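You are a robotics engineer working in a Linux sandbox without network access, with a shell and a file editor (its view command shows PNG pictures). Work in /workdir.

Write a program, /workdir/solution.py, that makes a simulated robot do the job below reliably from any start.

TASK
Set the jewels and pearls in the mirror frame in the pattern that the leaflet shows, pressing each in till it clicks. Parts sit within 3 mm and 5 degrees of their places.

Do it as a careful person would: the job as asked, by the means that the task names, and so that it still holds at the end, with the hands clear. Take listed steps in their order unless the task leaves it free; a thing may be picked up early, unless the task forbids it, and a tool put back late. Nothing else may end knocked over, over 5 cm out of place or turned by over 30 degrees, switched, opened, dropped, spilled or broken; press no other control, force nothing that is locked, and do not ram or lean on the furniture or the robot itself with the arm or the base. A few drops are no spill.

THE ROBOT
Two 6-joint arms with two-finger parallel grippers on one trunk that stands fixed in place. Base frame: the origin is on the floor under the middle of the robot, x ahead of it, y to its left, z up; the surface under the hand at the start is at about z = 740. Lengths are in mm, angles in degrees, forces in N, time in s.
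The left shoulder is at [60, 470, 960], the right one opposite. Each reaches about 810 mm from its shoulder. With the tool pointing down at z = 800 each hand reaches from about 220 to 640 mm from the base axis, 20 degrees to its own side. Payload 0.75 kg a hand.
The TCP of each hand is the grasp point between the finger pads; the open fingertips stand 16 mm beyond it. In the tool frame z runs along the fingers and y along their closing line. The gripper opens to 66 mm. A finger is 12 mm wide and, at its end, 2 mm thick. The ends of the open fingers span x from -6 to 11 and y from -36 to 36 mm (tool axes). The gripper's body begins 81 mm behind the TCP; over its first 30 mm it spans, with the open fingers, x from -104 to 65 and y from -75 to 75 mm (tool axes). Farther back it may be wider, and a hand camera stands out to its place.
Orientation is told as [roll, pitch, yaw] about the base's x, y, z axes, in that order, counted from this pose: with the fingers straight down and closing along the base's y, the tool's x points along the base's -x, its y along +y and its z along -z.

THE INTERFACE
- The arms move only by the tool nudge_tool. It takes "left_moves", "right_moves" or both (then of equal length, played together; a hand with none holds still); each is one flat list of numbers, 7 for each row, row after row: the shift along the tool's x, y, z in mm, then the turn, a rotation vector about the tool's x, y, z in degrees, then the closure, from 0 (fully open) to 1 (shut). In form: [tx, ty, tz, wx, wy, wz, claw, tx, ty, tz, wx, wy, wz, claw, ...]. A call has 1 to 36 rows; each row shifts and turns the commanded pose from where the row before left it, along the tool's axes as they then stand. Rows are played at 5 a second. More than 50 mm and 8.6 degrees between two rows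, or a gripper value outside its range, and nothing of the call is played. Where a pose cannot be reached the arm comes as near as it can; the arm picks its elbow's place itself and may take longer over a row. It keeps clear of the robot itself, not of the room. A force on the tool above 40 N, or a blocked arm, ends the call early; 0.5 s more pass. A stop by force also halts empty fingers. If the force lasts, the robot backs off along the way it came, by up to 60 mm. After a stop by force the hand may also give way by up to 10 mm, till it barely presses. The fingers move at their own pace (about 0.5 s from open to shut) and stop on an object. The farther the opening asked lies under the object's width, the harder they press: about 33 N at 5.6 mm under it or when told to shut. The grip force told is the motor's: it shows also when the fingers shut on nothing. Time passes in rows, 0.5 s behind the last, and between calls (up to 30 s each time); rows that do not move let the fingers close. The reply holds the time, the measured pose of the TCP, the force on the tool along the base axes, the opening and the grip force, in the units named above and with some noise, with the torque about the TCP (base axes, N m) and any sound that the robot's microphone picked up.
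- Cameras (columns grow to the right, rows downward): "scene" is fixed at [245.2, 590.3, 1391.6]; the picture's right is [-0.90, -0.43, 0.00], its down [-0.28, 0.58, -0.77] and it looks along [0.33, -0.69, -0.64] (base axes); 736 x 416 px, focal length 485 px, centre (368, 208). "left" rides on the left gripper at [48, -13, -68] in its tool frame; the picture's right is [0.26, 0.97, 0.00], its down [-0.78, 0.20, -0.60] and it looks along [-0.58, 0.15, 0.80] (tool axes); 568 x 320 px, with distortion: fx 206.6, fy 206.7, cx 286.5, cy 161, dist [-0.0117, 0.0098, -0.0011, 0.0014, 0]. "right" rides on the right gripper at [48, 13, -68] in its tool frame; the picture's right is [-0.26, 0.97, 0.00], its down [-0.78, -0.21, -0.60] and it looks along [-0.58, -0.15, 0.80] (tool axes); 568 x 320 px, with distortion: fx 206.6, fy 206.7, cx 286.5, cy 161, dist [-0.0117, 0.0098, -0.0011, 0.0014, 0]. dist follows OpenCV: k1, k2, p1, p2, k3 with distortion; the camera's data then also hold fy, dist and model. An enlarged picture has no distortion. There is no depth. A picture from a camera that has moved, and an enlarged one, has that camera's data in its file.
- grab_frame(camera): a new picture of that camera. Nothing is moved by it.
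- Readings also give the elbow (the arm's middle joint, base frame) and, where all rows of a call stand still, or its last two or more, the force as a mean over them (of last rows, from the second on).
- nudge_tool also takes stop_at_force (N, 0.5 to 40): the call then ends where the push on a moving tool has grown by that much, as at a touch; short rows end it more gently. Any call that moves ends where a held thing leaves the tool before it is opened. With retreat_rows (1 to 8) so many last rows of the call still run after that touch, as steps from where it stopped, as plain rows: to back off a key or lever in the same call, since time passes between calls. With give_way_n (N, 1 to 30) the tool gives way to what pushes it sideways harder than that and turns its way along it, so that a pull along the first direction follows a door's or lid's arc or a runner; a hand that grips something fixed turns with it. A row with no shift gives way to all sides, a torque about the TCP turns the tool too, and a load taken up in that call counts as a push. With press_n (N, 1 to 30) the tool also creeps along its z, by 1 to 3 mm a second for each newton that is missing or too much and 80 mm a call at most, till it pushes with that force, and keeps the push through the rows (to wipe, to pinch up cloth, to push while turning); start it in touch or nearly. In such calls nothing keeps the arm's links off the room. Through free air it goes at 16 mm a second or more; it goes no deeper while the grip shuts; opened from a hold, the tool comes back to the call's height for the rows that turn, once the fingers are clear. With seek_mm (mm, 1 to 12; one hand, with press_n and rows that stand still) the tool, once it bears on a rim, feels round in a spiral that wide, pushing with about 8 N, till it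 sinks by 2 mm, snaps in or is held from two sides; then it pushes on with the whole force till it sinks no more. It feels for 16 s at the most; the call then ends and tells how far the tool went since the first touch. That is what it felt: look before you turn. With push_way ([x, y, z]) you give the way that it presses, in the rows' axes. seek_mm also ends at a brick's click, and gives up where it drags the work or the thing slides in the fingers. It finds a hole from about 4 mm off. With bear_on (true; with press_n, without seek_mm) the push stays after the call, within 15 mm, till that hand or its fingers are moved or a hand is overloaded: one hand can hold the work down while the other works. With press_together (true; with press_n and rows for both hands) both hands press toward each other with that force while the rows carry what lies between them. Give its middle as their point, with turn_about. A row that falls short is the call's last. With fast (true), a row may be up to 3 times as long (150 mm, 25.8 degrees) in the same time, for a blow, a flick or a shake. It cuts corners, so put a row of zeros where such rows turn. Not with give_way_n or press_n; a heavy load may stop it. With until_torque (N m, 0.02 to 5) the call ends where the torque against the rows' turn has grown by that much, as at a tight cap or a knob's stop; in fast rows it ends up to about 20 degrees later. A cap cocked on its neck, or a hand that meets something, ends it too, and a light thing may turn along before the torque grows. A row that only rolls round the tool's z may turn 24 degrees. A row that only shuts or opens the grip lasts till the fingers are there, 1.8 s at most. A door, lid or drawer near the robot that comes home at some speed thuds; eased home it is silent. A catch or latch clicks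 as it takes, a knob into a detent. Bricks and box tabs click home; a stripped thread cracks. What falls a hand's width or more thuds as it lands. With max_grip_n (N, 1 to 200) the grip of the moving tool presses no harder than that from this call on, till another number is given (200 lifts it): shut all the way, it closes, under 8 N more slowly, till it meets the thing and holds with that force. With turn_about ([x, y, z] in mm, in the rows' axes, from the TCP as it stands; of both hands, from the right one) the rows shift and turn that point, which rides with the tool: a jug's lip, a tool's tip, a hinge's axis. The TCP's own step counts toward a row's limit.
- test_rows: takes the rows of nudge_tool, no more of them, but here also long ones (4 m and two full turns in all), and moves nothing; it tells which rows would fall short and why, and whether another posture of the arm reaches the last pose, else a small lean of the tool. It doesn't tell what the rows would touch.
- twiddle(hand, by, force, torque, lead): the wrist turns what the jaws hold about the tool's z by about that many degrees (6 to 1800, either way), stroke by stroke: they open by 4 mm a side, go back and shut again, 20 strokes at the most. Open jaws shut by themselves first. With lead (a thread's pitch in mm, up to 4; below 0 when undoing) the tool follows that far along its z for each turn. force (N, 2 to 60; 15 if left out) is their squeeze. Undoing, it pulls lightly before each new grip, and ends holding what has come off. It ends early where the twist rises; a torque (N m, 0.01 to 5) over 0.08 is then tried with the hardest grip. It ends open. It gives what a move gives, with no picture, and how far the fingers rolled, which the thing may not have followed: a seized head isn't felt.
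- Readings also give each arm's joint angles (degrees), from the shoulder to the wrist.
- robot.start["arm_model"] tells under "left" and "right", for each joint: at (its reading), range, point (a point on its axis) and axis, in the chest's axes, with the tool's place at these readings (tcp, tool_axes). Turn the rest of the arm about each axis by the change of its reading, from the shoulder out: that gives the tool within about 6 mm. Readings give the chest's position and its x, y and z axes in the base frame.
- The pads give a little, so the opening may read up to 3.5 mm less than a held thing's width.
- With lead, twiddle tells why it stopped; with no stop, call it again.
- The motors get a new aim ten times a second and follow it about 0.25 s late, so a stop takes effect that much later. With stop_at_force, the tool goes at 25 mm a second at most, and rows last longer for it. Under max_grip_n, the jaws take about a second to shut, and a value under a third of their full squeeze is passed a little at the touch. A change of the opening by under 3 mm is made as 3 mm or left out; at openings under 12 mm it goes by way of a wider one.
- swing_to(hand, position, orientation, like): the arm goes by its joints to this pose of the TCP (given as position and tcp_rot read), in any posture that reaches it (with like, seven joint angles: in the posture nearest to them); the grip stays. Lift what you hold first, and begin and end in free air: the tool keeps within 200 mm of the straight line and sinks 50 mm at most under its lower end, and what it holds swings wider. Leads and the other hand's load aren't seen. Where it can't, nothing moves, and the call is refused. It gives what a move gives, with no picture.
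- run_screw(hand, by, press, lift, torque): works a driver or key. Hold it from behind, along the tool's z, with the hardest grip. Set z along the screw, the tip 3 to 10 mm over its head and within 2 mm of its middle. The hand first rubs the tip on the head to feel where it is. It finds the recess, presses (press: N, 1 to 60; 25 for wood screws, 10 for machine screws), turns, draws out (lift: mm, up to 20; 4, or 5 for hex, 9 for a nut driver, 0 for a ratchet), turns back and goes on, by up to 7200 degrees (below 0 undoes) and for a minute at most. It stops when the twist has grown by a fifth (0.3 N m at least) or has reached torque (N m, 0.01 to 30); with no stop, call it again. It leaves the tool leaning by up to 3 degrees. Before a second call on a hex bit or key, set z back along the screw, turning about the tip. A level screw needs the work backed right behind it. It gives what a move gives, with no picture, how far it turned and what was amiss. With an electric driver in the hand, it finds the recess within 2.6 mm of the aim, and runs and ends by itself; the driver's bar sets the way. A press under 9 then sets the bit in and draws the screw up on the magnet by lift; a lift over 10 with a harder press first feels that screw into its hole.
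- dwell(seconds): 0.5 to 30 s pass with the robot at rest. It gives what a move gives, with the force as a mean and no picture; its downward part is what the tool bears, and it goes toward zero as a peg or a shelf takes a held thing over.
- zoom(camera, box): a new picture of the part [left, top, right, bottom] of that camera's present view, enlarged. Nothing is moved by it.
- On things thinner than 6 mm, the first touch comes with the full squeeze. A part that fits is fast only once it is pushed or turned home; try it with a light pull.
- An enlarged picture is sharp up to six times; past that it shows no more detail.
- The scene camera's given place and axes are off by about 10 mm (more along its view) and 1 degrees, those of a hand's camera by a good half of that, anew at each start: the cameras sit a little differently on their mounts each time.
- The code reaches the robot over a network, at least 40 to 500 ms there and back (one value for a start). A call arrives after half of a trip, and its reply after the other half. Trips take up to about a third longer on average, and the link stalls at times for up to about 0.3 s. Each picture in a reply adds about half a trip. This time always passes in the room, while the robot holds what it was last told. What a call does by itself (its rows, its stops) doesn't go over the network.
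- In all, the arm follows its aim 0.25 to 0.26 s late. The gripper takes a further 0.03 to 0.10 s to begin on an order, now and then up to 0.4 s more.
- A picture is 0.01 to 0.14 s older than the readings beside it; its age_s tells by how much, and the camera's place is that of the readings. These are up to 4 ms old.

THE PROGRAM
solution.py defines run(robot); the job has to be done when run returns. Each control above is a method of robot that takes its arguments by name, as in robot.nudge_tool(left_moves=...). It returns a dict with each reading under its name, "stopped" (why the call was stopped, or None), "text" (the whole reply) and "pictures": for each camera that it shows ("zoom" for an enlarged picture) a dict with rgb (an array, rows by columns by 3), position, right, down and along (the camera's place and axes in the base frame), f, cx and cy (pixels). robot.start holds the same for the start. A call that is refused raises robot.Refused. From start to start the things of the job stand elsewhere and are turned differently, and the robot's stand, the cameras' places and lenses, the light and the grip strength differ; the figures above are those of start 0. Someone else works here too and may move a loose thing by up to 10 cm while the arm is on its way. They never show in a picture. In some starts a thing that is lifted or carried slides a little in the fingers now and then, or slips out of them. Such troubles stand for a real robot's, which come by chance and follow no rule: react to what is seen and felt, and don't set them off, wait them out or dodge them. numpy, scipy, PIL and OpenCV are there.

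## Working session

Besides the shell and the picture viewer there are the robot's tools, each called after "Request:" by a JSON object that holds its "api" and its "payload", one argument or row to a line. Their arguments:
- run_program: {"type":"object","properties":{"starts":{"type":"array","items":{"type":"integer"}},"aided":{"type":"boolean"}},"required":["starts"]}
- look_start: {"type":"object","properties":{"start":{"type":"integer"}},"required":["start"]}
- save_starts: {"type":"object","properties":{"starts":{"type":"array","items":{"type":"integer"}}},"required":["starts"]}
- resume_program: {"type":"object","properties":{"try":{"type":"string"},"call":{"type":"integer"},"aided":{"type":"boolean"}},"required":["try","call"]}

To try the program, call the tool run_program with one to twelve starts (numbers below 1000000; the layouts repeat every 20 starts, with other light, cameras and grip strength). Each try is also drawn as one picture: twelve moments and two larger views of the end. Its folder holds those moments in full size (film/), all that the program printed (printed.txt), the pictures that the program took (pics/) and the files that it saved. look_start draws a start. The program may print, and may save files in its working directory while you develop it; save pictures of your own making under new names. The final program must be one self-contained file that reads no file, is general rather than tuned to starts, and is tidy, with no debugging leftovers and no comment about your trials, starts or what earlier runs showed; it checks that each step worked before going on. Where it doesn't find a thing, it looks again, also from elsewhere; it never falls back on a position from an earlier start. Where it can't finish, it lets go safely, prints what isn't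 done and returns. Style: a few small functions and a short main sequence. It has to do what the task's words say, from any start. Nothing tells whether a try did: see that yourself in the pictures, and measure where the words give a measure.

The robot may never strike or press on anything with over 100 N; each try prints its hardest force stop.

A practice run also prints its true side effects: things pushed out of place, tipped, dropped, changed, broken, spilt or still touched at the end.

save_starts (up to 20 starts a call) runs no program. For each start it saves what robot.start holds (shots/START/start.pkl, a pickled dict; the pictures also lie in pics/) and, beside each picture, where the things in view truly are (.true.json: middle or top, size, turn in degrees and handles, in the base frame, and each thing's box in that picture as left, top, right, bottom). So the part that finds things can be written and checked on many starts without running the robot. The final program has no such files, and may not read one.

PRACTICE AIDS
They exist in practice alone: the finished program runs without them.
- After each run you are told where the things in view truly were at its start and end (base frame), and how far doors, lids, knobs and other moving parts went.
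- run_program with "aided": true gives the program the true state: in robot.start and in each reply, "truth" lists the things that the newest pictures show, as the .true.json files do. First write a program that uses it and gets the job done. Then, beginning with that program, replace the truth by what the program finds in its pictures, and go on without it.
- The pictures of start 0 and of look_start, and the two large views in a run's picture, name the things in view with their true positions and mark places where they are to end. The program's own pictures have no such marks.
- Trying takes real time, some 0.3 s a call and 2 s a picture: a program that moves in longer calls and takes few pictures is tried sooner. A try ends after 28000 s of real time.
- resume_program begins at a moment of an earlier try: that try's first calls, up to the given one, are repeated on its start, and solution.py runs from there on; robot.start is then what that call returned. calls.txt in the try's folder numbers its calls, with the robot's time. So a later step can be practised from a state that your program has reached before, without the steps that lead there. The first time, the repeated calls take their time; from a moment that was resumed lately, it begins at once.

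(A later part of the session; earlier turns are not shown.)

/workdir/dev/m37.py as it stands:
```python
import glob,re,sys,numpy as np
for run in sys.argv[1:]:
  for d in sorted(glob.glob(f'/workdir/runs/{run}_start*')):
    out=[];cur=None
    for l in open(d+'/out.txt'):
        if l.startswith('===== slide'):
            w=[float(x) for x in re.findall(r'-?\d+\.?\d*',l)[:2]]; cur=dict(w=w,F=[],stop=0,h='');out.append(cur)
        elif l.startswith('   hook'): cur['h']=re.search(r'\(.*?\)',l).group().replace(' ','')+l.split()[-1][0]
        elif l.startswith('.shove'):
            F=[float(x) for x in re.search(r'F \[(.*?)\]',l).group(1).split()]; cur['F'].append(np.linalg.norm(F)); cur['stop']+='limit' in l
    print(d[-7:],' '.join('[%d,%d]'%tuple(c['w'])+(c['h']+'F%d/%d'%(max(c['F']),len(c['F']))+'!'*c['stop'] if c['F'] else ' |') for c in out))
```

```bash
cd /workdir; n=$(grep -n 'stopped in row' runs/030_start3/out.txt | head -1 | cut -d: -f1); sed -n "$((n-34)),$((n+22))p" runs/030_start3/out.txt | cut -c1-175; python3 dev/m37.py 026 027 029 030 | tail -75
```

```text
.shove l 1002 tip [406.4  30.5 760.3] lag [-19.   -5.8   1.9   1.1   1.4  -1.2] F [-19.1  18.6  13.6] w 0.00
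.shove l 1003 tip [410.4  26.2 760.2] lag [-22.  -10.8   0.7   0.7   1.4  -1.7] F [-19.1  16.7   9.5] w 0.00
.shove l 1004 tip [415.4  21.7 760.4] lag [-22.3 -13.2   1.    0.4   0.9  -1.8] F [-19.8  16.9   8. ] w 0.00
.shove l 1004 tip [418.8  17.8 760.2] lag [-25.4 -15.1   1.1   0.3   0.9  -2.3] F [-20.3  17.6   9.4] w 0.00
.shove l 1005 tip [422.6  15.8 760.5] lag [-26.7 -16.    1.7   0.    1.1  -2.6] F [-20.3  16.3   9.3] w 0.00
.shove l 1006 tip [425.1  13.5 760.4] lag [-29.  -17.9   1.7   0.4   1.3  -2.5] F [-21.6  17.   10. ] w 0.00
.shove l 1007 tip [428.7  11.5 760.2] lag [-28.9 -19.5   1.7   0.1   1.   -2.8] F [-21.4  16.7   9.4] w 0.00
.shove l 1008 tip [432.    9.2 760.5] lag [-30.2 -21.9   2.3  -0.1   1.   -3.1] F [-20.8  15.4   9.3] w 0.00
.shove l 1009 tip [434.2   7.9 760.5] lag [-32.5 -23.6   2.6  -0.    1.2  -3.1] F [-22.3  15.9   8.4] w 0.00
.shove l 1010 tip [436.2   7.5 760.4] lag [-41.  -29.9   1.9  -0.2   1.7  -3.9] F [-24.1  16.6   9.7] w 0.00
.shove l 1011 tip [441.8   8.6 760.5] lag [-45.2 -35.2   1.4  -0.4   1.7  -4.6] F [-24.3  14.1  11. ] w 0.00
.shove l 1012 tip [453.   12.  760.6] lag [-39.2 -33.4   1.4  -0.5   1.2  -4.1] F [-18.7  11.4   3. ] w 0.00
.shove l 1013 tip [463.7  11.5 760.6] lag [-36.5 -32.    0.5  -0.3   1.1  -3.8] F [-22.9  14.7   7.3] w 0.00
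.shove l 1015 tip [463.9  11.3 760.7] lag [ 2.6 -2.2  2.3  0.2 -0.4 -0.1] F [-11.9  14.1   3.2] w 0.00
.rise l 1016 tip [468.7   4.2 787.8] lag [ -2.    1.8 -15.    1.    0.5  -0.1] F [ 11.2 -13.1  -3.1] w 0.00
.rise l 1017 tip [472.1   0.2 801.1] lag [ -1.6   1.5 -18.9   1.5   0.8  -0.1] F [ 1.  -1.6 -3.8] w 0.00
.travel l 1019 tip [505.6  17.5 842.2] lag [ -1.    0.9 -14.6   0.9   0.8   0.1] F [ 14.5 -14.1  -0.9] w 33.00
   frame [ 2.1 -5.9  1.   0.  -0.   1.2] glare 0.08 0.50 d195
.travel l 1021 tip [518.4   3.5 801.5] lag [ 1.8 -0.9  1.4  0.3  0.4  0.1] F [-10.3   9.6   1.4] w 33.00
   frame [ 0.  -0.4 -0.1 -0.1  0.1  0.1] glare 0.00 0.56 d196
===== slide [16.9 22.   0. ] [544.8 -24.1 765.    5.9]
   hook (-2, -1) [17.2 10.9 -0. ] (3 az32 t4) right
.travel l 1026 tip [268.2 323.8 824.2] lag [ 4.6 -4.9 -1.6 -0.5 -0.4 -0.2] F [ 4.6 -4.2 -3.5] w 33.00
.travel r 1028 tip [460.8 -74.5 818.3] lag [-3.  -1.5 -1.9  0.2  0.4  0.4] F [-10.3 -10.4   1.1] w 32.60
   frame [-0.4 -0.8 -0.1 -0.1  0.1  0.1] glare 0.00 0.55 d197
.settle r 1031 tip [467.5 -70.1 774.5] lag [-2.6  1.9  2.5 -0.1  0.1 -0. ] F [-7.  -7.2  2.8] w 0.00
.touch r 1032 tip [467.5 -69.7 771.9] lag [-2.   2.8  2.3  0.3  0.2  0.1] F [-6.5 -6.1  1.7] w 0.00
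.touch r 1033 tip [467.1 -70.2 768.6] lag [-1.9  2.9  1.6  0.2  0.2  0.1] F [-6.7 -6.5  2.7] w 0.00
.touch r 1034 tip [466.5 -70.8 766.7] lag [-1.9  2.9  2.3  0.3  0.1  0.2] F [-6.9 -5.5  2.2] w 0.00
.touch r 1035 tip [466.1 -71.1 764.4] lag [-1.7  3.2  2.5  0.4  0.1  0.2] F [-6.6 -5.4  3. ] w 0.00
.touch r 1036 tip [464.7 -72.9 760.4] lag [-2.5  2.   1.1  0.   0.4  0.3] F [-11.4 -10.7   1.3] w 0.00
.touch r 1036 tip [464.7 -72.9 760.4] lag [-1.9  2.6  3.6  0.2  0.2  0.3] F [-5.  -3.3  5.1] w 0.00
.touch r 1037 tip [464.9 -72.8 760.3] lag [-1.1  3.3  6.   0.4  0.1  0.3] F [-9.1 -9.8  7.3] w 0.00
.shove r 1038 tip [469.6 -68.6 760.1] lag [-9.2  2.9  4.5 -0.6  1.4  0.5] F [-21.8 -20.3  11.8] w 0.00
.shove r 1040 tip [471.3 -70.8 760.2] lag [-13.   -2.4   5.   -1.2   2.2   0.1] F [-4.4 -3.8  1.6] w 0.00 stopped in row 1 (right hand): the force on the tool passed its limit
.shove r 1040 tip [471.4 -70.4 760.1] lag [-1.8  2.7  2.5  0.2 -0.   0.3] F [6.8 7.4 6.7] w 0.00
.rise r 1042 tip [477.5 -62.5 788.2] lag [ -7.1  -0.5 -14.7  -1.    0.9   0.5] F [ 0.6 -0.6 -5.2] w 0.00
.rise r 1043 tip [481.3 -59.3 803.3] lag [ -6.8  -0.7 -16.4  -1.1   1.2   0.6] F [ 0.7  0.7 -6.5] w 0.00
.travel r 1044 tip [501.5 -59.3 840. ] lag [ -6.5  -1.1 -15.5  -0.9   1.    0.2] F [ 1.3  0.8 -4.4] w 33.00
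   frame [ 0.8  1.8 -0.4 -0.2 -0.1 -0.3] glare 0.42 0.52 d198
.travel r 1046 tip [512.5 -46.2 806. ] lag [-4.   3.7  3.2  0.1  0.   0.6] F [-12.1 -11.4   1.1] w 33.00
   frame [-0.5 -0.6  0.2  0.   0.1  0.1] glare 0.48 0.49 d199
===== slide [16.4 20.9  0. ] [545.3 -23.  765.    5.7]
===== right blue [ 493.6 -227.8] (-2, 1)
.travel r 1050 tip [ 483.5 -231.4  819. ] lag [-1.6  5.1 -3.3  0.3  0.6  0. ] F [ 9.5  5.3 -3.2] w 46.00
   spot 2 [('bl', 492, -230), ('bl', 556, -229)] d200
   jewel [ 493.1 -229.2  751.8] [ 0.8  1.   0.8  0.1 -0.  -5.2] 0.69 in hand [14.1 -2.9 83.5] d201 blue(485,-235,758 y-90 t0)
take blue 20.77 (10 az29 t14) (10 az50 t14)
.settle r 1054 tip [ 492.6 -229.2  780.1] lag [-4.1  5.   4.1  0.5 -0.2  0.3] F [-7.2 -3.1  2.7] w 46.00
   jewel [ 492.9 -230.2  751.4] [-0.2 -1.1 -0.4  0.1 -0.1 -0.3] 0.70 in hand [15.9 -0.8 43.5] d202 blue(485,-235,758 y-90 t0)
   miss [ -1.9  -2.2 -22.2  -0.7   2.3   0.1]
.settle r 1056 tip [ 492.8 -231.4  759.8] lag [-3.4  4.6  3.2  0.7 -0.2  0.2] F [-7.6 -3.5  3. ] w 46.00
.settle r 1058 tip [ 492.3 -230.1  761. ] lag [-3.   5.4  3.6  0.6 -0.2  0.3] F [-5.9 -3.   3.5] w 46.00
.lower r 1059 tip [ 492.8 -230.2  759.2] lag [-1.7  5.8  4.2  0.9 -0.5  0.5] F [-6.  -2.1  1.6] w 46.00
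   jewel [ 493.3 -229.9  751.2] [ 0.4  0.3 -0.2  0.1  0.1  0.2] 0.66 in hand [ 9.  -0.  23.9] d203 blue(485,-235,758 y-90 t0)
   miss [-1.7 -0.9 -1.5 -0.1  0.5 -0.3]
.settle r 1062 tip [ 490.6 -232.4  759.8] lag [-3.3  3.9  3.5  0.6 -0.2  0.3] F [-7.1 -4.5  3.3] w 46.00
tart184 [-66,11](-2,0)rF21/18 [-18,16](-2,2)lF20/6 [-2,0] | [67,-7](-2,1)lF36/15 [17,19](-2,-1)rF32/8 [-1,7] |
tart187 [-70,3](-2,0)rF24/17 [-35,14](-2,1)lF24/13 [5,0] | [77,-3](-2,1)lF34/15 [21,17](-2,-1)rF36/11 [-2,0] |
tart193 [-73,23](-2,1)lF24/21 [-3,-3] | [74,-27](-2,1)lF34/24 [0,5] |
tart194 [-68,7](-2,0)rF24/12 [-43,12](-2,1)lF22/14 [0,-2] | [69,-7](-2,1)lF35/19 [-9,2] |
tart195 [-68,14](-2,1)lF24/19 [-3,-6] | [66,-20](-2,1)lF29/21 [-3,10] |
tart196 [-72,13](-2,0)rF26/10 [-55,15](-2,1)lF25/18 [0,-5] | [73,-18](-2,1)lF29/19 [-1,14] |
tart197 [-70,8](-2,0)rF24/10 [-52,13](-2,1)lF24/16 [-1,-4] | [70,-13](-2,1)lF32/18 [0,14] |
tart198 [-65,10](-2,0)rF24/18 [-29,18](-2,1)lF24/12 [-2,1] | [63,-4](-2,1)lF35/16 [20,18](-2,-1)rF32/10 [-2,6] |
tart199 [-63,15](-2,1)lF24/18 [-4,-6] | [64,-18](-2,1)lF32/18 [12,7] |
tart200 [-75,15](-2,0)rF24/7 [-66,17](-2,1)lF24/18 [-2,-8](-1,-2)rF24/4 [1,0] | [78,-12](-2,1)lF31/18 [11,15] |
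tart201 [-64,19](-2,1)lF24/18 [-6,-4] | [60,-23](-2,1)lF32/18 [1,3] |
tart202 [-62,14](-2,0)rF22/12 [-41,16](-2,1)lF24/13 [0,-1] | [0,0] | [62,-13](-2,1)lF35/19 [-9,6] |
tart203 [-72,4](-2,0)rF24/13 [-44,12](-2,1)lF23/14 [4,-3] | [77,-7](-2,1)lF29/18 [10,20] |
tart204 [-65,13](-2,0)rF22/9 [-49,18](-2,1)lF25/7 [-34,9](-2,1)lF25/13 [-2,-4] | [65,-13](-2,1)lF32/19 [10,16] |
tart206 [-65,13](-2,1)lF23/19 [-4,-9](-1,-2)rF22/6 [0,3] | [69,-6](-2,1)lF33/21 [-3,6] |
tart211 [-68,4](-2,0)rF25/16 [-37,16](-2,1)lF23/11 [-3,-2] | [68,-4](-2,1)lF20/8 [67,-4](-2,1)lF32/14 [16,16] |
tart214 [-68,10](-2,0)rF24/9 [-56,13](-2,1)lF23/17 [-1,-7] | [69,-14](-2,1)lF37/18 [3,14] |
_start0 [-76,14](-2,0)rF24/12 [-56,22](-2,1)lF24/18 [-2,-2] | [-2,-2] | [77,-15](-2,1)lF32/19 [9,16] |
_start1 [-63,22](-2,1)lF24/18 [-5,-4] | [-5,-4](-2,-2)rF21/3 [-1,-3] | [63,-23](-2,1)lF37/23 [-14,1] |
_start2 [-66,16](-2,0)rF23/9 [-55,17](-2,1)lF25/16 [-2,-3] | [-2,-3] | [66,-19](-2,1)lF29/9 [64,-17](-2,1)lF34/18 [3,10] |
_start3 [-72,4](-2,0)rF24/17 [-37,15](-2,1)lF23/13 [0,-1] | [0,-1] | [74,-4](-2,1)lF32/16 [16,22](-2,-1)rF32/3! [16,20] |
_start4 [-66,12](-2,0)rF22/18 [-23,18](-2,2)lF21/7 [-4,1] | [-4,1](-2,1)lF23/5 [0,0] | [68,-9](-2,1)lF37/19 [7,17] |
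_start5 [-68,10](-2,0)rF23/12 [-42,18](-2,1)lF24/16 [3,-2] | [4,-3](-2,2)lF28/5 [1,0] | [73,-11](-2,1)lF27/17 [5,18] |
```

```bash
cd /workdir && cat dev/build.sh && wc -l dev/p1.py dev/p2.py && cat dev/p1.py
```

```text
#!/bin/bash
cd /workdir
if [ "$1" = final ]; then cat dev/p1.py dev/p2.py | grep -v '#D$' > solution.py; else cat dev/p1.py dev/p2.py dev/dbg.py > solution.py; fi
python3 -m pyflakes solution.py 2>/dev/null; python3 -m py_compile solution.py; wc -l solution.py
  524 dev/p1.py
  856 dev/p2.py
 1380 total
"""Sets the jewels and pearls in the mirror frame in the pattern that the leaflet shows.

The scene camera reads the leaflet and finds the frame and the loose jewels. The frame is drawn
within easy reach; each jewel is taken, aimed and pressed under the eye of a hand camera till it
snaps; then the frame is pushed back. Poses are 4 x 4 matrices in the base frame; a step is a
shift (mm) followed by a rotation vector (degrees).
"""
import itertools
import re
from collections import Counter, namedtuple
from contextlib import suppress

import cv2
import numpy as np
from numpy.linalg import inv, norm
from scipy.ndimage import gaussian_filter1d, maximum_filter1d
from scipy.optimize import linear_sum_assignment
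from scipy.spatial.transform import Rotation

# The kit. The frame's origin is its middle, level with the rims; its x points to the crest.
STEPS = ("purple", "pearl", "pink", "blue")
SQUARE = ("purple",)
SOCKETS = [s for s in itertools.product(range(-2, 3), repeat=2) if 2 in np.abs(s)]
PITCH, HALF_FRAME, RIM_HEIGHT, SEAT_DEPTH = 40.0, 100.0, 14.0, 3.5
ROUND_RIM, SQUARE_RIM, HALF_RIM = 14.65, 14.1, 1.0
HUES = {"pink": 26, "purple": 57, "blue": 152}  # directions in the plane of log(R/G), log(B/G)
HUE_RANGES = {"pink": (0, 42), "purple": (31, 90), "blue": (110, 200)}  # under any light
YAWS = {"purple": (0, 22, -22, 45), "pearl": (0,), "pink": (0, 15), "blue": (0, 15)}  # worth trying in a fit

# The robot.
TIP = np.array([7.5, 0, 16])  # the fingertips' corner that is lowest when the tool leans out
DOWN = np.diag([-1.0, 1, -1])
UP = np.array([0.0, 0, 1])
TABLE = 740.0
SAG = 22.0  # by how much the tool may hang under its command
CREEP = 1.0  # by how much it creeps outward as it touches down
STIFFNESS = np.array([1100, 5500, 5000, 500, 800, 300])  # of the joints, N mm for each degree
FRICTION = np.array([0.1, 0.85, 0.5, 0.15, 0.15, 0.15])  # degrees by which each joint trails
OFFSETS = (0.7, 0.7, 0.7, 2.5, 2.5, 2.5, 0.5, 0.5, 0.5, 2, 2, 2, 0.6, 0.6, 0.6)  # see Arm.predict

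# The way of working.
WORK_SPOT = np.array([489.0, 2])  # with its middle here, every socket of the frame is within reach
LOOKOUTS = ((530, 230, -15, 4), (480, 90, -25, 16), (400, 130, 0, 0),  # the left hand's x, y, azimuth and tilt
            (330, 250, -15, 10), (480, 340, 0, 0), (550, 170, -30, 14))
TILTS = np.arange(0, 48, 2)  # how far the tool may lean out
FRAME_TILT = 36  # beyond this its camera could touch the jewels in the frame
GRIP_HEIGHT = 6.5  # of the fingertips over a jewel's foot
CARRY_HEIGHT = 30.0  # of the fingertips over the rims
OPEN, WIDE, LOOSE = 66.0, 46.0, 33.0  # openings: the full one, to go round a jewel, to let it go
HOOK_PLAY = 9.0  # of shut fingertips in a socket
NEAR_ENOUGH = 35.0  # for the frame to count as being where it should be
TOO_FAR = 500.0  # the cost of a move that can't be made

Jewel = namedtuple("Jewel", "kind pose")
Fit = namedtuple("Fit", "support pose step information")
Stance = namedtuple("Stance", "cost azimuth tilt")
Move = namedtuple("Move", "cost arm jewel socket")
Contact = namedtuple("Contact", "command z")


class Stuck(Exception):
    """The job can't go on."""


# ---------------------------------------------------------------- geometry

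def pose(rotation=np.eye(3), position=(0, 0, 0)):
    T = np.eye(4)
    T[:3, :3], T[:3, 3] = rotation, position
    return T


def turn(vector):
    return Rotation.from_rotvec(vector, degrees=True).as_matrix()


def upright(position, yaw=0.0):
    return pose(turn(UP * yaw), position)


def heading(vector):
    return np.degrees(np.arctan2(vector[1], vector[0]))


def lean(T):
    return np.degrees(np.arccos(np.clip(T[2, 2], -1, 1)))


def gap(A, B):
    return norm(A[:2, 3] - B[:2, 3])


def same(a, b, within=28):
    return a.kind == b.kind and gap(a.pose, b.pose) < within


def apply(T, points):
    return np.asarray(points, float) @ T[:3, :3].T + T[:3, 3]


def unit(v):
    return v / norm(v, axis=-1, keepdims=True)


def shifted(T, shift):
    return pose(T[:3, :3], T[:3, 3] + shift)


def stepped(T, step, pivot):
    R = turn(step[3:])
    return pose(R, pivot - R @ pivot + step[:3]) @ T


def nudged(tool, step):
    return stepped(tool, step, apply(tool, TIP))


def difference(A, B, point):
    """The step that takes pose B to pose A, at a point that rides with them."""
    rotation = Rotation.from_matrix(A[:3, :3] @ B[:3, :3].T).as_rotvec(degrees=True)
    return np.r_[apply(A, point) - apply(B, point), rotation]


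def spread(*deviations):
    return np.diag(np.square(deviations))


def ring(radius, z, count, phase=0):
    a = np.radians(phase + np.arange(count) * 360 / count)
    return np.stack([radius * np.cos(a), radius * np.sin(a), np.full(count, z)], -1)


def jewel_shape(kind):
    """Corner points of a jewel that stands on the origin."""
    if kind in SQUARE:
        return np.array([[sx * a * half, sy * b * half, z]
                         for half, z in ((11.5, 0), (11.5, 12.5), (9.3, 16.2), (6, 19))
                         for a, b in ((1, 0.852), (0.852, 1)) for sx in (-1, 1) for sy in (-1, 1)])
    if kind == "pearl":
        dome = [ring(12 * np.cos(a) ** 1.21, 11.7 + 9.3 * np.sin(a) ** 1.21, 36)
                for a in np.radians(np.arange(0, 90, 9))]
        return np.vstack([ring(12, 0, 36)] + dome)
    return np.vstack([ring(12.1, 0, 12), ring(12.1, 12.1, 12), ring(9.5, 16.6, 12, 15), ring(5.7, 19, 12)])


def rim_shape():
    """Points along the middle of the sockets' rims, and their outward directions."""
    points, normals, around = [], [], ring(1, 0, 36)
    for i, j in SOCKETS:
        centre = np.array([i, j, 0]) * PITCH
        if abs(i) == abs(j):
            for n, along in itertools.product(around[::9], np.linspace(-11, 11, 9)):
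                points.append(centre + SQUARE_RIM * n + along * np.cross(n, UP))
                normals.append(n)
        else:
            points += list(centre + ROUND_RIM * around)
            normals += list(around)
    return np.array(points), np.array(normals)


def finger_shape(sign, opening, backs, thick=0.17):
    """Corner points of a finger in the tool frame, at these distances behind its end."""
    return np.array([[2.5 + a * (5.6 + 0.3 * b), sign * (opening / 2 + y), 16.6 - b]
                     for b in backs for a in (-1, 1) for y in (-0.6, 1.9 + thick * b)])


SHAPES = {kind: jewel_shape(kind) for kind in STEPS}
RIMS = rim_shape()


# ---------------------------------------------------------------- pictures

def camera_pose(picture):
    u, _, v = np.linalg.svd(np.array([picture["right"], picture["down"], picture["along"]], float).T)
    return pose(u @ v, picture["position"])


class View:
    """A picture with its camera's pose and a mask of what is not hidden in it."""

    def __init__(self, picture, T=None):
        self.rgb = cv2.GaussianBlur(picture["rgb"].astype(np.float32), (0, 0), 0.8)
        self.raw = picture["rgb"]  #D
        self.f, self.centre = picture["f"], np.array([picture["cx"], picture["cy"]]) - 0.5
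        self.T = camera_pose(picture) if T is None else T
        self.eye = self.T[:3, 3]
        self.free = np.ones(self.rgb.shape[:2], np.float32)

    def project(self, points):
        c = apply(inv(self.T), points)
        return self.centre + self.f * c[..., :2] / np.maximum(c[..., 2:], 1e-3)

    def sample(self, points):
        """The colours seen at a 2-d array of points, and whether each is in plain view."""
        uv = np.clip(self.project(points), -1e4, 1e4).astype(np.float32)
        rgb, free = (cv2.remap(image, uv[..., 0], uv[..., 1], cv2.INTER_LINEAR) for image in (self.rgb, self.free))
        return rgb, free > 0.99

    def faces(self, place):
        """Whether the camera looks down on the place steeply enough to tell where it is."""
        return norm(place[:2] - self.eye[:2]) < 2.7 * (self.eye[2] - place[2])

    def shows(self, place):
        """Whether a jewel standing there would be in plain view."""
        return self.faces(place) and self.sample(place + np.array([ring(14, 0, 8), ring(14, 20, 8)]))[1].all()

    def hide(self, points):
        points = points[apply(inv(self.T), points)[:, 2] > 5]
        if len(points) > 2:
            cv2.fillConvexPoly(self.free, cv2.convexHull(np.round(self.project(points)).astype(np.int32)), 0)

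    def from_above(self, z, cell):
        """The reachable part of the plane at height z as a map: its points, colours and mask."""
        x, y = np.mgrid[250:800:cell, -550:550:cell]
        points = np.stack([x, y, np.full_like(x, z)], -1)
        rgb, free = self.sample(points)
        return points, balanced(rgb, rgb[free]), free


def chroma(rgb):
    log = np.log(rgb + 12)
    return log[..., [0, 2]] - log[..., 1:2]


def balanced(rgb, surroundings):
    """Takes out the colour cast, given surroundings that are mostly grey."""
    cast = np.clip(np.median(chroma(surroundings.reshape(-1, 3)), axis=0), -0.25, 0.25)
    return (rgb + 12) * np.exp([-cast[0], 0, -cast[1]]).astype(np.float32) - 11


def likeness(rgb, kind, strict=3.0):
    """How much each colour looks like gold, like white or like a coloured jewel, from 0 to 1."""
    c = chroma(rgb)
    if kind == "gold":
        return np.clip((-c[..., 1] - 0.22) / 0.2, 0, 1)
    if kind == "pearl":
        return np.clip((0.3 - norm(c, axis=-1)) / 0.1, 0, 1)
    along, across = np.moveaxis(c @ turn(UP * HUES[kind])[:2, :2], -1, 0)
    return np.clip((along - strict * abs(across) - 0.05) / 0.2, 0, 1)


def disc(size):
    return cv2.getStructuringElement(cv2.MORPH_ELLIPSE, (size, size))


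def blobs(mask, least, most):
    """Middles (column, row) and boxes' sizes of the patches with an area in this range."""
    _, _, stats, middles = cv2.connectedComponentsWithStats(mask.astype(np.uint8))
    keep = [k for k in range(1, len(stats)) if least <= stats[k, 4] <= most]
    return middles[keep], stats[keep, 2:4]


def outline(view, corners):
    """Points spread evenly along the silhouette of a convex body, and their outward directions."""
    hull = corners[cv2.convexHull(view.project(corners).astype(np.float32), returnPoints=False)[:, 0]]
    hull = np.vstack([hull, hull[:1]])
    way = np.r_[0, np.cumsum(norm(np.diff(view.project(hull), axis=0), axis=1))]
    marks = (np.arange(90) + 0.5) / 90 * way[-1]
    points = np.stack([np.interp(marks, way, hull[:, k]) for k in range(3)], -1)
    normals = unit(np.cross(points - view.eye, np.diff(hull, axis=0)[np.searchsorted(way, marks) - 1]))
    return points, normals * np.sign((normals * (points - corners.mean(0))).sum(1))[:, None]


def along_outline(view, kind, T, scales):
    """Samples the picture along a jewel's silhouette, shrunk or grown by each of the scales."""
    middle = apply(T, 10 * UP)
    return view.sample(middle + np.multiply.outer(scales, outline(view, apply(T, SHAPES[kind]))[0] - middle))


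def has_colour(view, kind, T):
    """Whether the inside of a jewel's silhouette has the colour of its kind."""
    rgb, free = along_outline(view, kind, T, (0.3, 0.55, 0.8))
    if kind == "pearl":
        return all(likeness(rgb[free], other, 1.3).sum() < 0.2 * free.sum() for other in HUES)
    return HUE_RANGES[kind][0] < heading(chroma(rgb[free]).sum(0)) % 360 < HUE_RANGES[kind][1]


def is_pearl(view, T):
    """Whether a light patch is white and has darker ground all round it."""
    inside, outside = along_outline(view, "pearl", T, (0.25, 1.45))[0].min(-1)
    return outside.max() < 0.78 * np.median(inside) and has_colour(view, "pearl", T)


def find_frame(view, z):
    """The rough pose of the frame: the best match of a gold border with a crest, or None."""
    cell = 2.5
    points, rgb, free = view.from_above(z, cell)
    gold = ((likeness(rgb, "gold") - 0.4) * free).astype(np.float32)
    grid = np.stack(np.mgrid[-165:165.1:cell, -165:165.1:cell], -1)
    best = (0.2, None)
    for yaw in range(0, 360, 4):
        x, y = np.moveaxis(grid @ turn(UP * yaw)[:2, :2], -1, 0)
        out = np.maximum(abs(x), abs(y))
        plate = (out > 60) & (out < HALF_FRAME) | (x > HALF_FRAME) & (np.hypot(x - 88, y) < 42)
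        template = np.where(plate, 1.0, -1.0 * ((out > HALF_FRAME) & (out < 132)))
        match = cv2.filter2D(gold, -1, template / plate.sum(), borderType=cv2.BORDER_CONSTANT)
        if match.max() > best[0]:
            best = (match.max(), upright(points.reshape(-1, 3)[match.argmax()], yaw))
    note("   find_frame", best[0])  #D
    return best[1]


def find_jewels(view, z):
    """Kinds and rough places of the jewel-sized patches on the plane at height z."""
    points, rgb, free = view.from_above(z + 11, 1.0)
    light = np.clip(rgb.mean(-1), 0, 255).astype(np.uint8)
    found = []
    for kind in STEPS:
        mask = (likeness(rgb, kind) > 0.5) & free
        if kind == "pearl":
            mask &= light > 1.3 * cv2.morphologyEx(light, cv2.MORPH_OPEN, disc(37)) + 10
        mask = cv2.morphologyEx(mask.astype(np.uint8), cv2.MORPH_CLOSE, disc(3))
        for (column, row), size in zip(*blobs(cv2.morphologyEx(mask, cv2.MORPH_OPEN, disc(11)), 200, 1400)):
            place = points[0, 0] + [row, column, -11]
            if size.min() > 14 and size.max() < 70 and (kind != "pearl" or is_pearl(view, upright(place))):
                found.append((kind, place))
    return found


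def colourful_spots(view):
    """The picture's places (column, row) where gold and all the jewels' colours lie close together."""
    rgb = balanced(view.rgb, view.rgb[view.rgb.mean(-1) > np.percentile(view.rgb.mean(-1), 85)])
    mix = np.prod([cv2.GaussianBlur(likeness(rgb, kind, 1.0), (0, 0), 10) for kind in ("gold", *HUES)], 0)
    mix *= cv2.GaussianBlur(rgb.mean(-1), (0, 0), 20) ** 6
    rows, columns = np.nonzero((mix == cv2.dilate(mix, disc(41))) & (mix > 0))
    return np.stack([columns, rows], -1)[np.argsort(-mix[rows, columns])[:3]]


def read_pattern(view):
    """Finds the leaflet's drawing of the full frame by its purple corners: {socket: kind}, or None."""
    rgb = balanced(view.rgb, view.rgb[view.rgb.mean(-1) > np.percentile(view.rgb.mean(-1), 70)])
    maps = {kind: cv2.blur(likeness(rgb, kind), (3, 3)) for kind in STEPS + ("gold",)}
    corners = blobs(maps["purple"] > 0.5, 8, 2500)[0]
    best = (0.0, None)
    for a, b, d in itertools.permutations(corners, 3):
        (bx, by), (dx, dy) = b - a, d - a
        sides = sorted([np.hypot(bx, by), np.hypot(dx, dy)])
        if sides[1] > 2.5 * sides[0] or bx * dy - by * dx < 0.5 * sides[0] * sides[1]:
            continue
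        gaps = norm(corners - (b + d - a), axis=1)
        if gaps.min() < 0.25 * sides[0]:
            H = cv2.getPerspectiveTransform(np.float32([[2, 2], [2, -2], [-2, -2], [-2, 2]]),
                                            np.float32([a, b, corners[gaps.argmin()], d]))
            best = max(best, rate_drawing(maps, H), key=lambda rated: rated[0])
    note("   pattern", best[0])  #D
    return best[1]


def rate_drawing(maps, H):
    """How well the grid H covers a full frame with its crest ahead, and the pattern that it shows."""
    def at(kind, spots):
        uv = cv2.perspectiveTransform(np.float32([spots]), H)
        return cv2.remap(maps[kind], uv[..., 0], uv[..., 1], cv2.INTER_LINEAR)[0]

    votes = np.array([at(kind, SOCKETS) for kind in STEPS])
    beyond = np.array([[x, y] for x in (2.65, 2.8, 2.95) for y in (-0.4, 0, 0.4)])
    crest = [at("gold", beyond @ turn(UP * yaw)[:2, :2]).mean() for yaw in (0, 90, 180, 270)]
    border = at("gold", [[s * 2.35, t] for s in (-1, 1) for t in (-1.5, -0.5, 0.5, 1.5)]).mean()
    if votes.max(0).min() < 0.4 or border < 0.4 or crest[0] < max(crest[1:]) + 0.15:
        return 0.0, None
    return votes.max(0).mean() + border + crest[0], {s: STEPS[k] for s, k in zip(SOCKETS, votes.argmax(0))}


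def find_mount(view, opening):
    """The camera's true pose in the tool frame, from the open fingertips against a light ground."""
    x, y = np.mgrid[35:-25:-0.1, -55:55:0.1]
    rgb, free = view.sample(np.stack([x, y, np.full_like(x, TIP[2])], -1))
    grey = rgb.mean(-1)
    dark = free & (grey < 0.55 * np.median(grey[free & (abs(y) < 15)]))
    corners, offsets = [], np.arange(-9.5, 10) / 10
    for sign in (-1, 1):
        count, labels, stats, _ = cv2.connectedComponentsWithStats((dark & (y * sign > 12)).astype(np.uint8))
        if count < 2:
            return None
        inward = np.where(labels == 1 + stats[1:, 4].argmax(), x - 0.5 * sign * y, -np.inf)
        i, j = np.unravel_index(inward.argmax(), x.shape)
        if not 10 <= i < len(x) - 60 or abs(y[i, j]) > 53:
            return None
        across = np.diff(grey[i + 10:i + 60, j - 10:j + 11].mean(0)) ** 2
        along = np.diff(grey[i - 10:i + 11, j + sign * 8 - 2:j + sign * 8 + 3].mean(1)) ** 2
        corners.append([x[i, j] - along @ offsets / along.sum(), y[i, j] + across @ offsets / across.sum(), TIP[2]])
    a, b = np.array(corners) - view.eye
    twist, scale = 90 - heading(b - a), opening / norm(b - a)
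    if abs(twist) > 5 or abs(scale - 1) > 0.33:
        return None
    return pose(turn(UP * twist) @ view.T[:3, :3], TIP - turn(UP * twist) @ (a + b) / 2 * scale)


# ---------------------------------------------------------------- fitting shapes to edges

def align(scores, offsets, J, noise, cov, centre, blur, tries):
    """The step that lays model points on their edges.

    scores[p, k] tells how much of an edge lies offsets[k] from point p; J turns a step into the
    points' offsets; centre and cov describe the step's prior. Several first guesses are refined
    from coarse to fine. Gives the best step, the trust in each point and the information gained.
    """
    prior, rows, cell = inv(cov), np.arange(len(J)), offsets[1] - offsets[0]
    steps = np.random.default_rng(0).standard_normal((tries, 6)) @ np.linalg.cholesky(cov).T + centre
    steps[0] = 0
    JJ = (J[:, :, None] * J[:, None]).reshape(len(J), 36)
    for width in np.geomspace(blur, cell, 6):
        kernel = np.exp(-0.5 * ((offsets[:, None] - offsets) / width) ** 2)
        mass = scores @ kernel
        mean, trust = (scores * offsets) @ kernel / (mass + 1e-9), mass / (mass + 0.6)
        trust[:, [0, -1]] = 0
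        for _ in range(4):
            at = np.clip(np.round((steps @ J.T - offsets[0]) / cell).astype(int), 0, len(offsets) - 1)
            weight = trust[rows, at] / (width ** 2 + noise ** 2) / 3
            H = (weight @ JJ).reshape(-1, 6, 6) + prior
            steps = np.linalg.solve(H, ((weight * mean[rows, at]) @ J + prior @ centre)[..., None])[..., 0]
    best = (trust[rows, at].sum(1) - 0.5 * ((steps - centre) @ prior * (steps - centre)).sum(1)).argmax()
    return steps[best], trust[rows, at[best]], H[best] - prior


def refine(edges, guess, pivot, cov, rounds, total):
    """Improves a step from the guess in rounds of (reach, blur, tries); edges(pose, reach) scores the picture."""
    for reach, blur, tries in rounds:
        points, normals, noise, offsets, scores = edges(stepped(guess, total, pivot), reach)
        if len(points) < 15:
            return Fit(0.0, guess, 0 * total, None)
        J = np.hstack([normals, np.radians(np.cross(points - pivot - total[:3], normals))])
        step, trust, information = align(scores, offsets, J, noise, cov, -total, blur, tries)
        total = total + step
    support = trust.sum() / max(len(trust), 28) - 0.015 * np.log1p(total @ inv(cov) @ total)
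    return Fit(support, stepped(guess, total, pivot), total, information)


def fit(edges, guess, pivot, cov, rounds, scatter, count):
    """The best of many refinements: from the guess, from steps scattered round it, and from near the best."""
    jumps = np.random.default_rng(0).standard_normal((count, 6)) @ np.linalg.cholesky(cov + scatter).T
    best = refine(edges, guess, pivot, cov, rounds, np.zeros(6))
    for k, jump in enumerate(jumps):
        first = jump if k < count / 2 else best.step + 0.35 * jump
        best = max(best, refine(edges, guess, pivot, cov, rounds, first), key=lambda f: f.support)
    return best


def profiles(view, points, normals, tangents, offsets, width):
    """Colours along a line through each point, and where these lines are in plain view."""
    lines = points[:, None] + offsets[:, None] * normals[:, None]
    samples = [view.sample(lines + side * tangents[:, None]) for side in (0, -width, width)]
    return np.mean([rgb for rgb, _ in samples], 0), samples[0][1]


def ahead(profile, cells):
    return np.roll(profile, -cells, 1)


def rim_edges(view, frame, reach):
    """Scores for a silver band between gold across each visible piece of the rims."""
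    points, normals = apply(frame, RIMS[0]), RIMS[1] @ frame[:3, :3].T
    tangents = np.cross(normals, frame[:3, 2])
    uv = view.project(points)
    a, b = unit(view.project(points + 0.1 * tangents) - uv + 1e-9), view.project(points + 0.1 * normals) - uv
    sharpness = 10 * np.abs(a[:, 0] * b[:, 1] - a[:, 1] * b[:, 0])
    keep = (sharpness > 0.7) & view.sample(points[None])[1][0]
    points, normals, tangents, sharpness = points[keep], normals[keep], tangents[keep], sharpness[keep]
    if not keep.any():
        return points, None, None, None, None
    cell = 0.2
    offsets, half = np.arange(-reach - 2, reach + 2 + cell / 2, cell), round(HALF_RIM / cell)
    rgb, free = profiles(view, points, normals, tangents, offsets, 0.5)
    log = np.log(gaussian_filter1d(rgb, 0.7, axis=1) + 15)
    gold = log[..., 0] - log[..., 2]
    more_gold, lighter = np.gradient(gold, cell, axis=1), np.gradient(log[..., 1], cell, axis=1)

    def peaks(slope):
        strength = (slope * np.hypot(0.5, 1.5 / sharpness)[:, None] / 0.12) ** 2
        return strength / (1 + strength) * (slope / (maximum_filter1d(slope, 7, axis=1) + 1e-6)) ** 3

    outer = ahead(peaks(np.hypot(2 * np.maximum(more_gold, 0), 0.5 * lighter)), half)
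    inner = ahead(peaks(np.hypot(2 * np.maximum(-more_gold, 0), 0.7 * lighter)), -half)
    silver = np.clip((np.maximum(ahead(gold, 2 * half), ahead(gold, -2 * half)) - gold + 0.05) / 0.25, 0, 1)
    scores = silver * (0.25 * outer + 0.15 * inner + 0.6 * outer * inner) * (free & ahead(free, 2 * half))
    sight, within = unit(np.cross(points - view.eye, tangents)), abs(offsets) <= reach
    return points, sight / (sight * normals).sum(1)[:, None], 0.4 / sharpness, offsets[within], scores[:, within]


def fit_frame(view, guess, pivot, cov):
    rounds = ((9, 1.2, 60), (4, 1, 15), (2.5, 0.8, 1), (2.5, 0.4, 1))
    return fit(lambda T, reach: rim_edges(view, T, reach), guess, pivot, cov, rounds, spread(6, 6, 4, 1, 1, 1.5), 40)


def glare(view, frame):
    """The share of the visible rims that lie where the light turns the gold white."""
    rgb, free = view.sample(apply(frame, RIMS[0][:, None] + np.array([[-4], [-2.5], [2.5]]) * RIMS[1][:, None]))
    return (np.median(rgb.min(-1), axis=1)[free[:, 1]] > 190).sum() / (free[:, 1].sum() + 1)


def jewel_edges(view, kind, T, reach):
    """Scores for the border between a jewel and its background. Once close, its colour has to be right too."""
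    points, normals = outline(view, apply(T, SHAPES[kind]))
    keep = view.sample(points[None])[1][0]
    keep &= reach > 1 or has_colour(view, kind, T)
    points, normals = points[keep], normals[keep]
    if not keep.any():
        return points, None, None, None, None
    cell, pixel = 0.1, norm(points.mean(0) - view.eye) / view.f
    offsets = np.arange(-reach - 1, reach + 1 + cell / 2, cell)
    k = int(np.clip(np.hypot(0.25, 2.5 * pixel) / cell, 3, 10))
    rgb, free = profiles(view, points, normals, unit(np.cross(normals, points - view.eye)), offsets, 0.3)
    rgb = gaussian_filter1d(rgb, 1, axis=1)
    slope = np.gradient(np.log(rgb + 15), axis=1) * k
    jump = norm(slope - np.median([ahead(slope, -k), ahead(slope, k), 0 * slope], axis=0), axis=-1)
    edge = jump ** 2 / (jump ** 2 + 0.06 ** 2) * (jump / (maximum_filter1d(jump, 2 * k + 1, axis=1) + 1e-6)) ** 6
    if kind == "pearl":
        light, gold = np.log(rgb.mean(-1) + 12), chroma(rgb) @ [1, -1]
        contrast = np.maximum(ahead(light, -2 * k) - ahead(light, k), ahead(gold, k) - ahead(gold, -k))
        calm = 1 / (1 + (norm(ahead(slope, k + 1), axis=-1) / 0.06) ** 2)
        fitting = np.clip(0.4 + 3 * contrast, 0.3, 1) * (0.15 + 0.85 * calm)
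    else:
        like = likeness(rgb, kind, 1.3)
        fitting = (0.1 + 0.9 * ahead(like, -k)) * (1 - 0.9 * ahead(like, k + 2))
    scores, within = edge * fitting * (ahead(free, k) & ahead(free, -k)), abs(offsets) <= reach
    return points, normals, np.full(len(points), 0.3 * pixel), offsets[within], scores[:, within]


def fit_jewel(view, kind, guess, cov, yaws=(0,)):
    reach = np.clip(1 + 2.2 * np.sqrt(cov[0, 0]), 3, 10)
    rounds = ((reach, min(reach / 3, 2), 50), (1.5, 0.5, 1), (1, 0.25, 1), (1, 0.15, 1))
    fits = [fit(lambda T, r: jewel_edges(view, kind, T, r), guess @ upright((0, 0, 0), yaw),
                apply(guess, 9 * UP), cov, rounds, spread(2, 2, 2, 1, 1, 1), 12) for yaw in yaws]
    return max(fits, key=lambda f: f.support)
```

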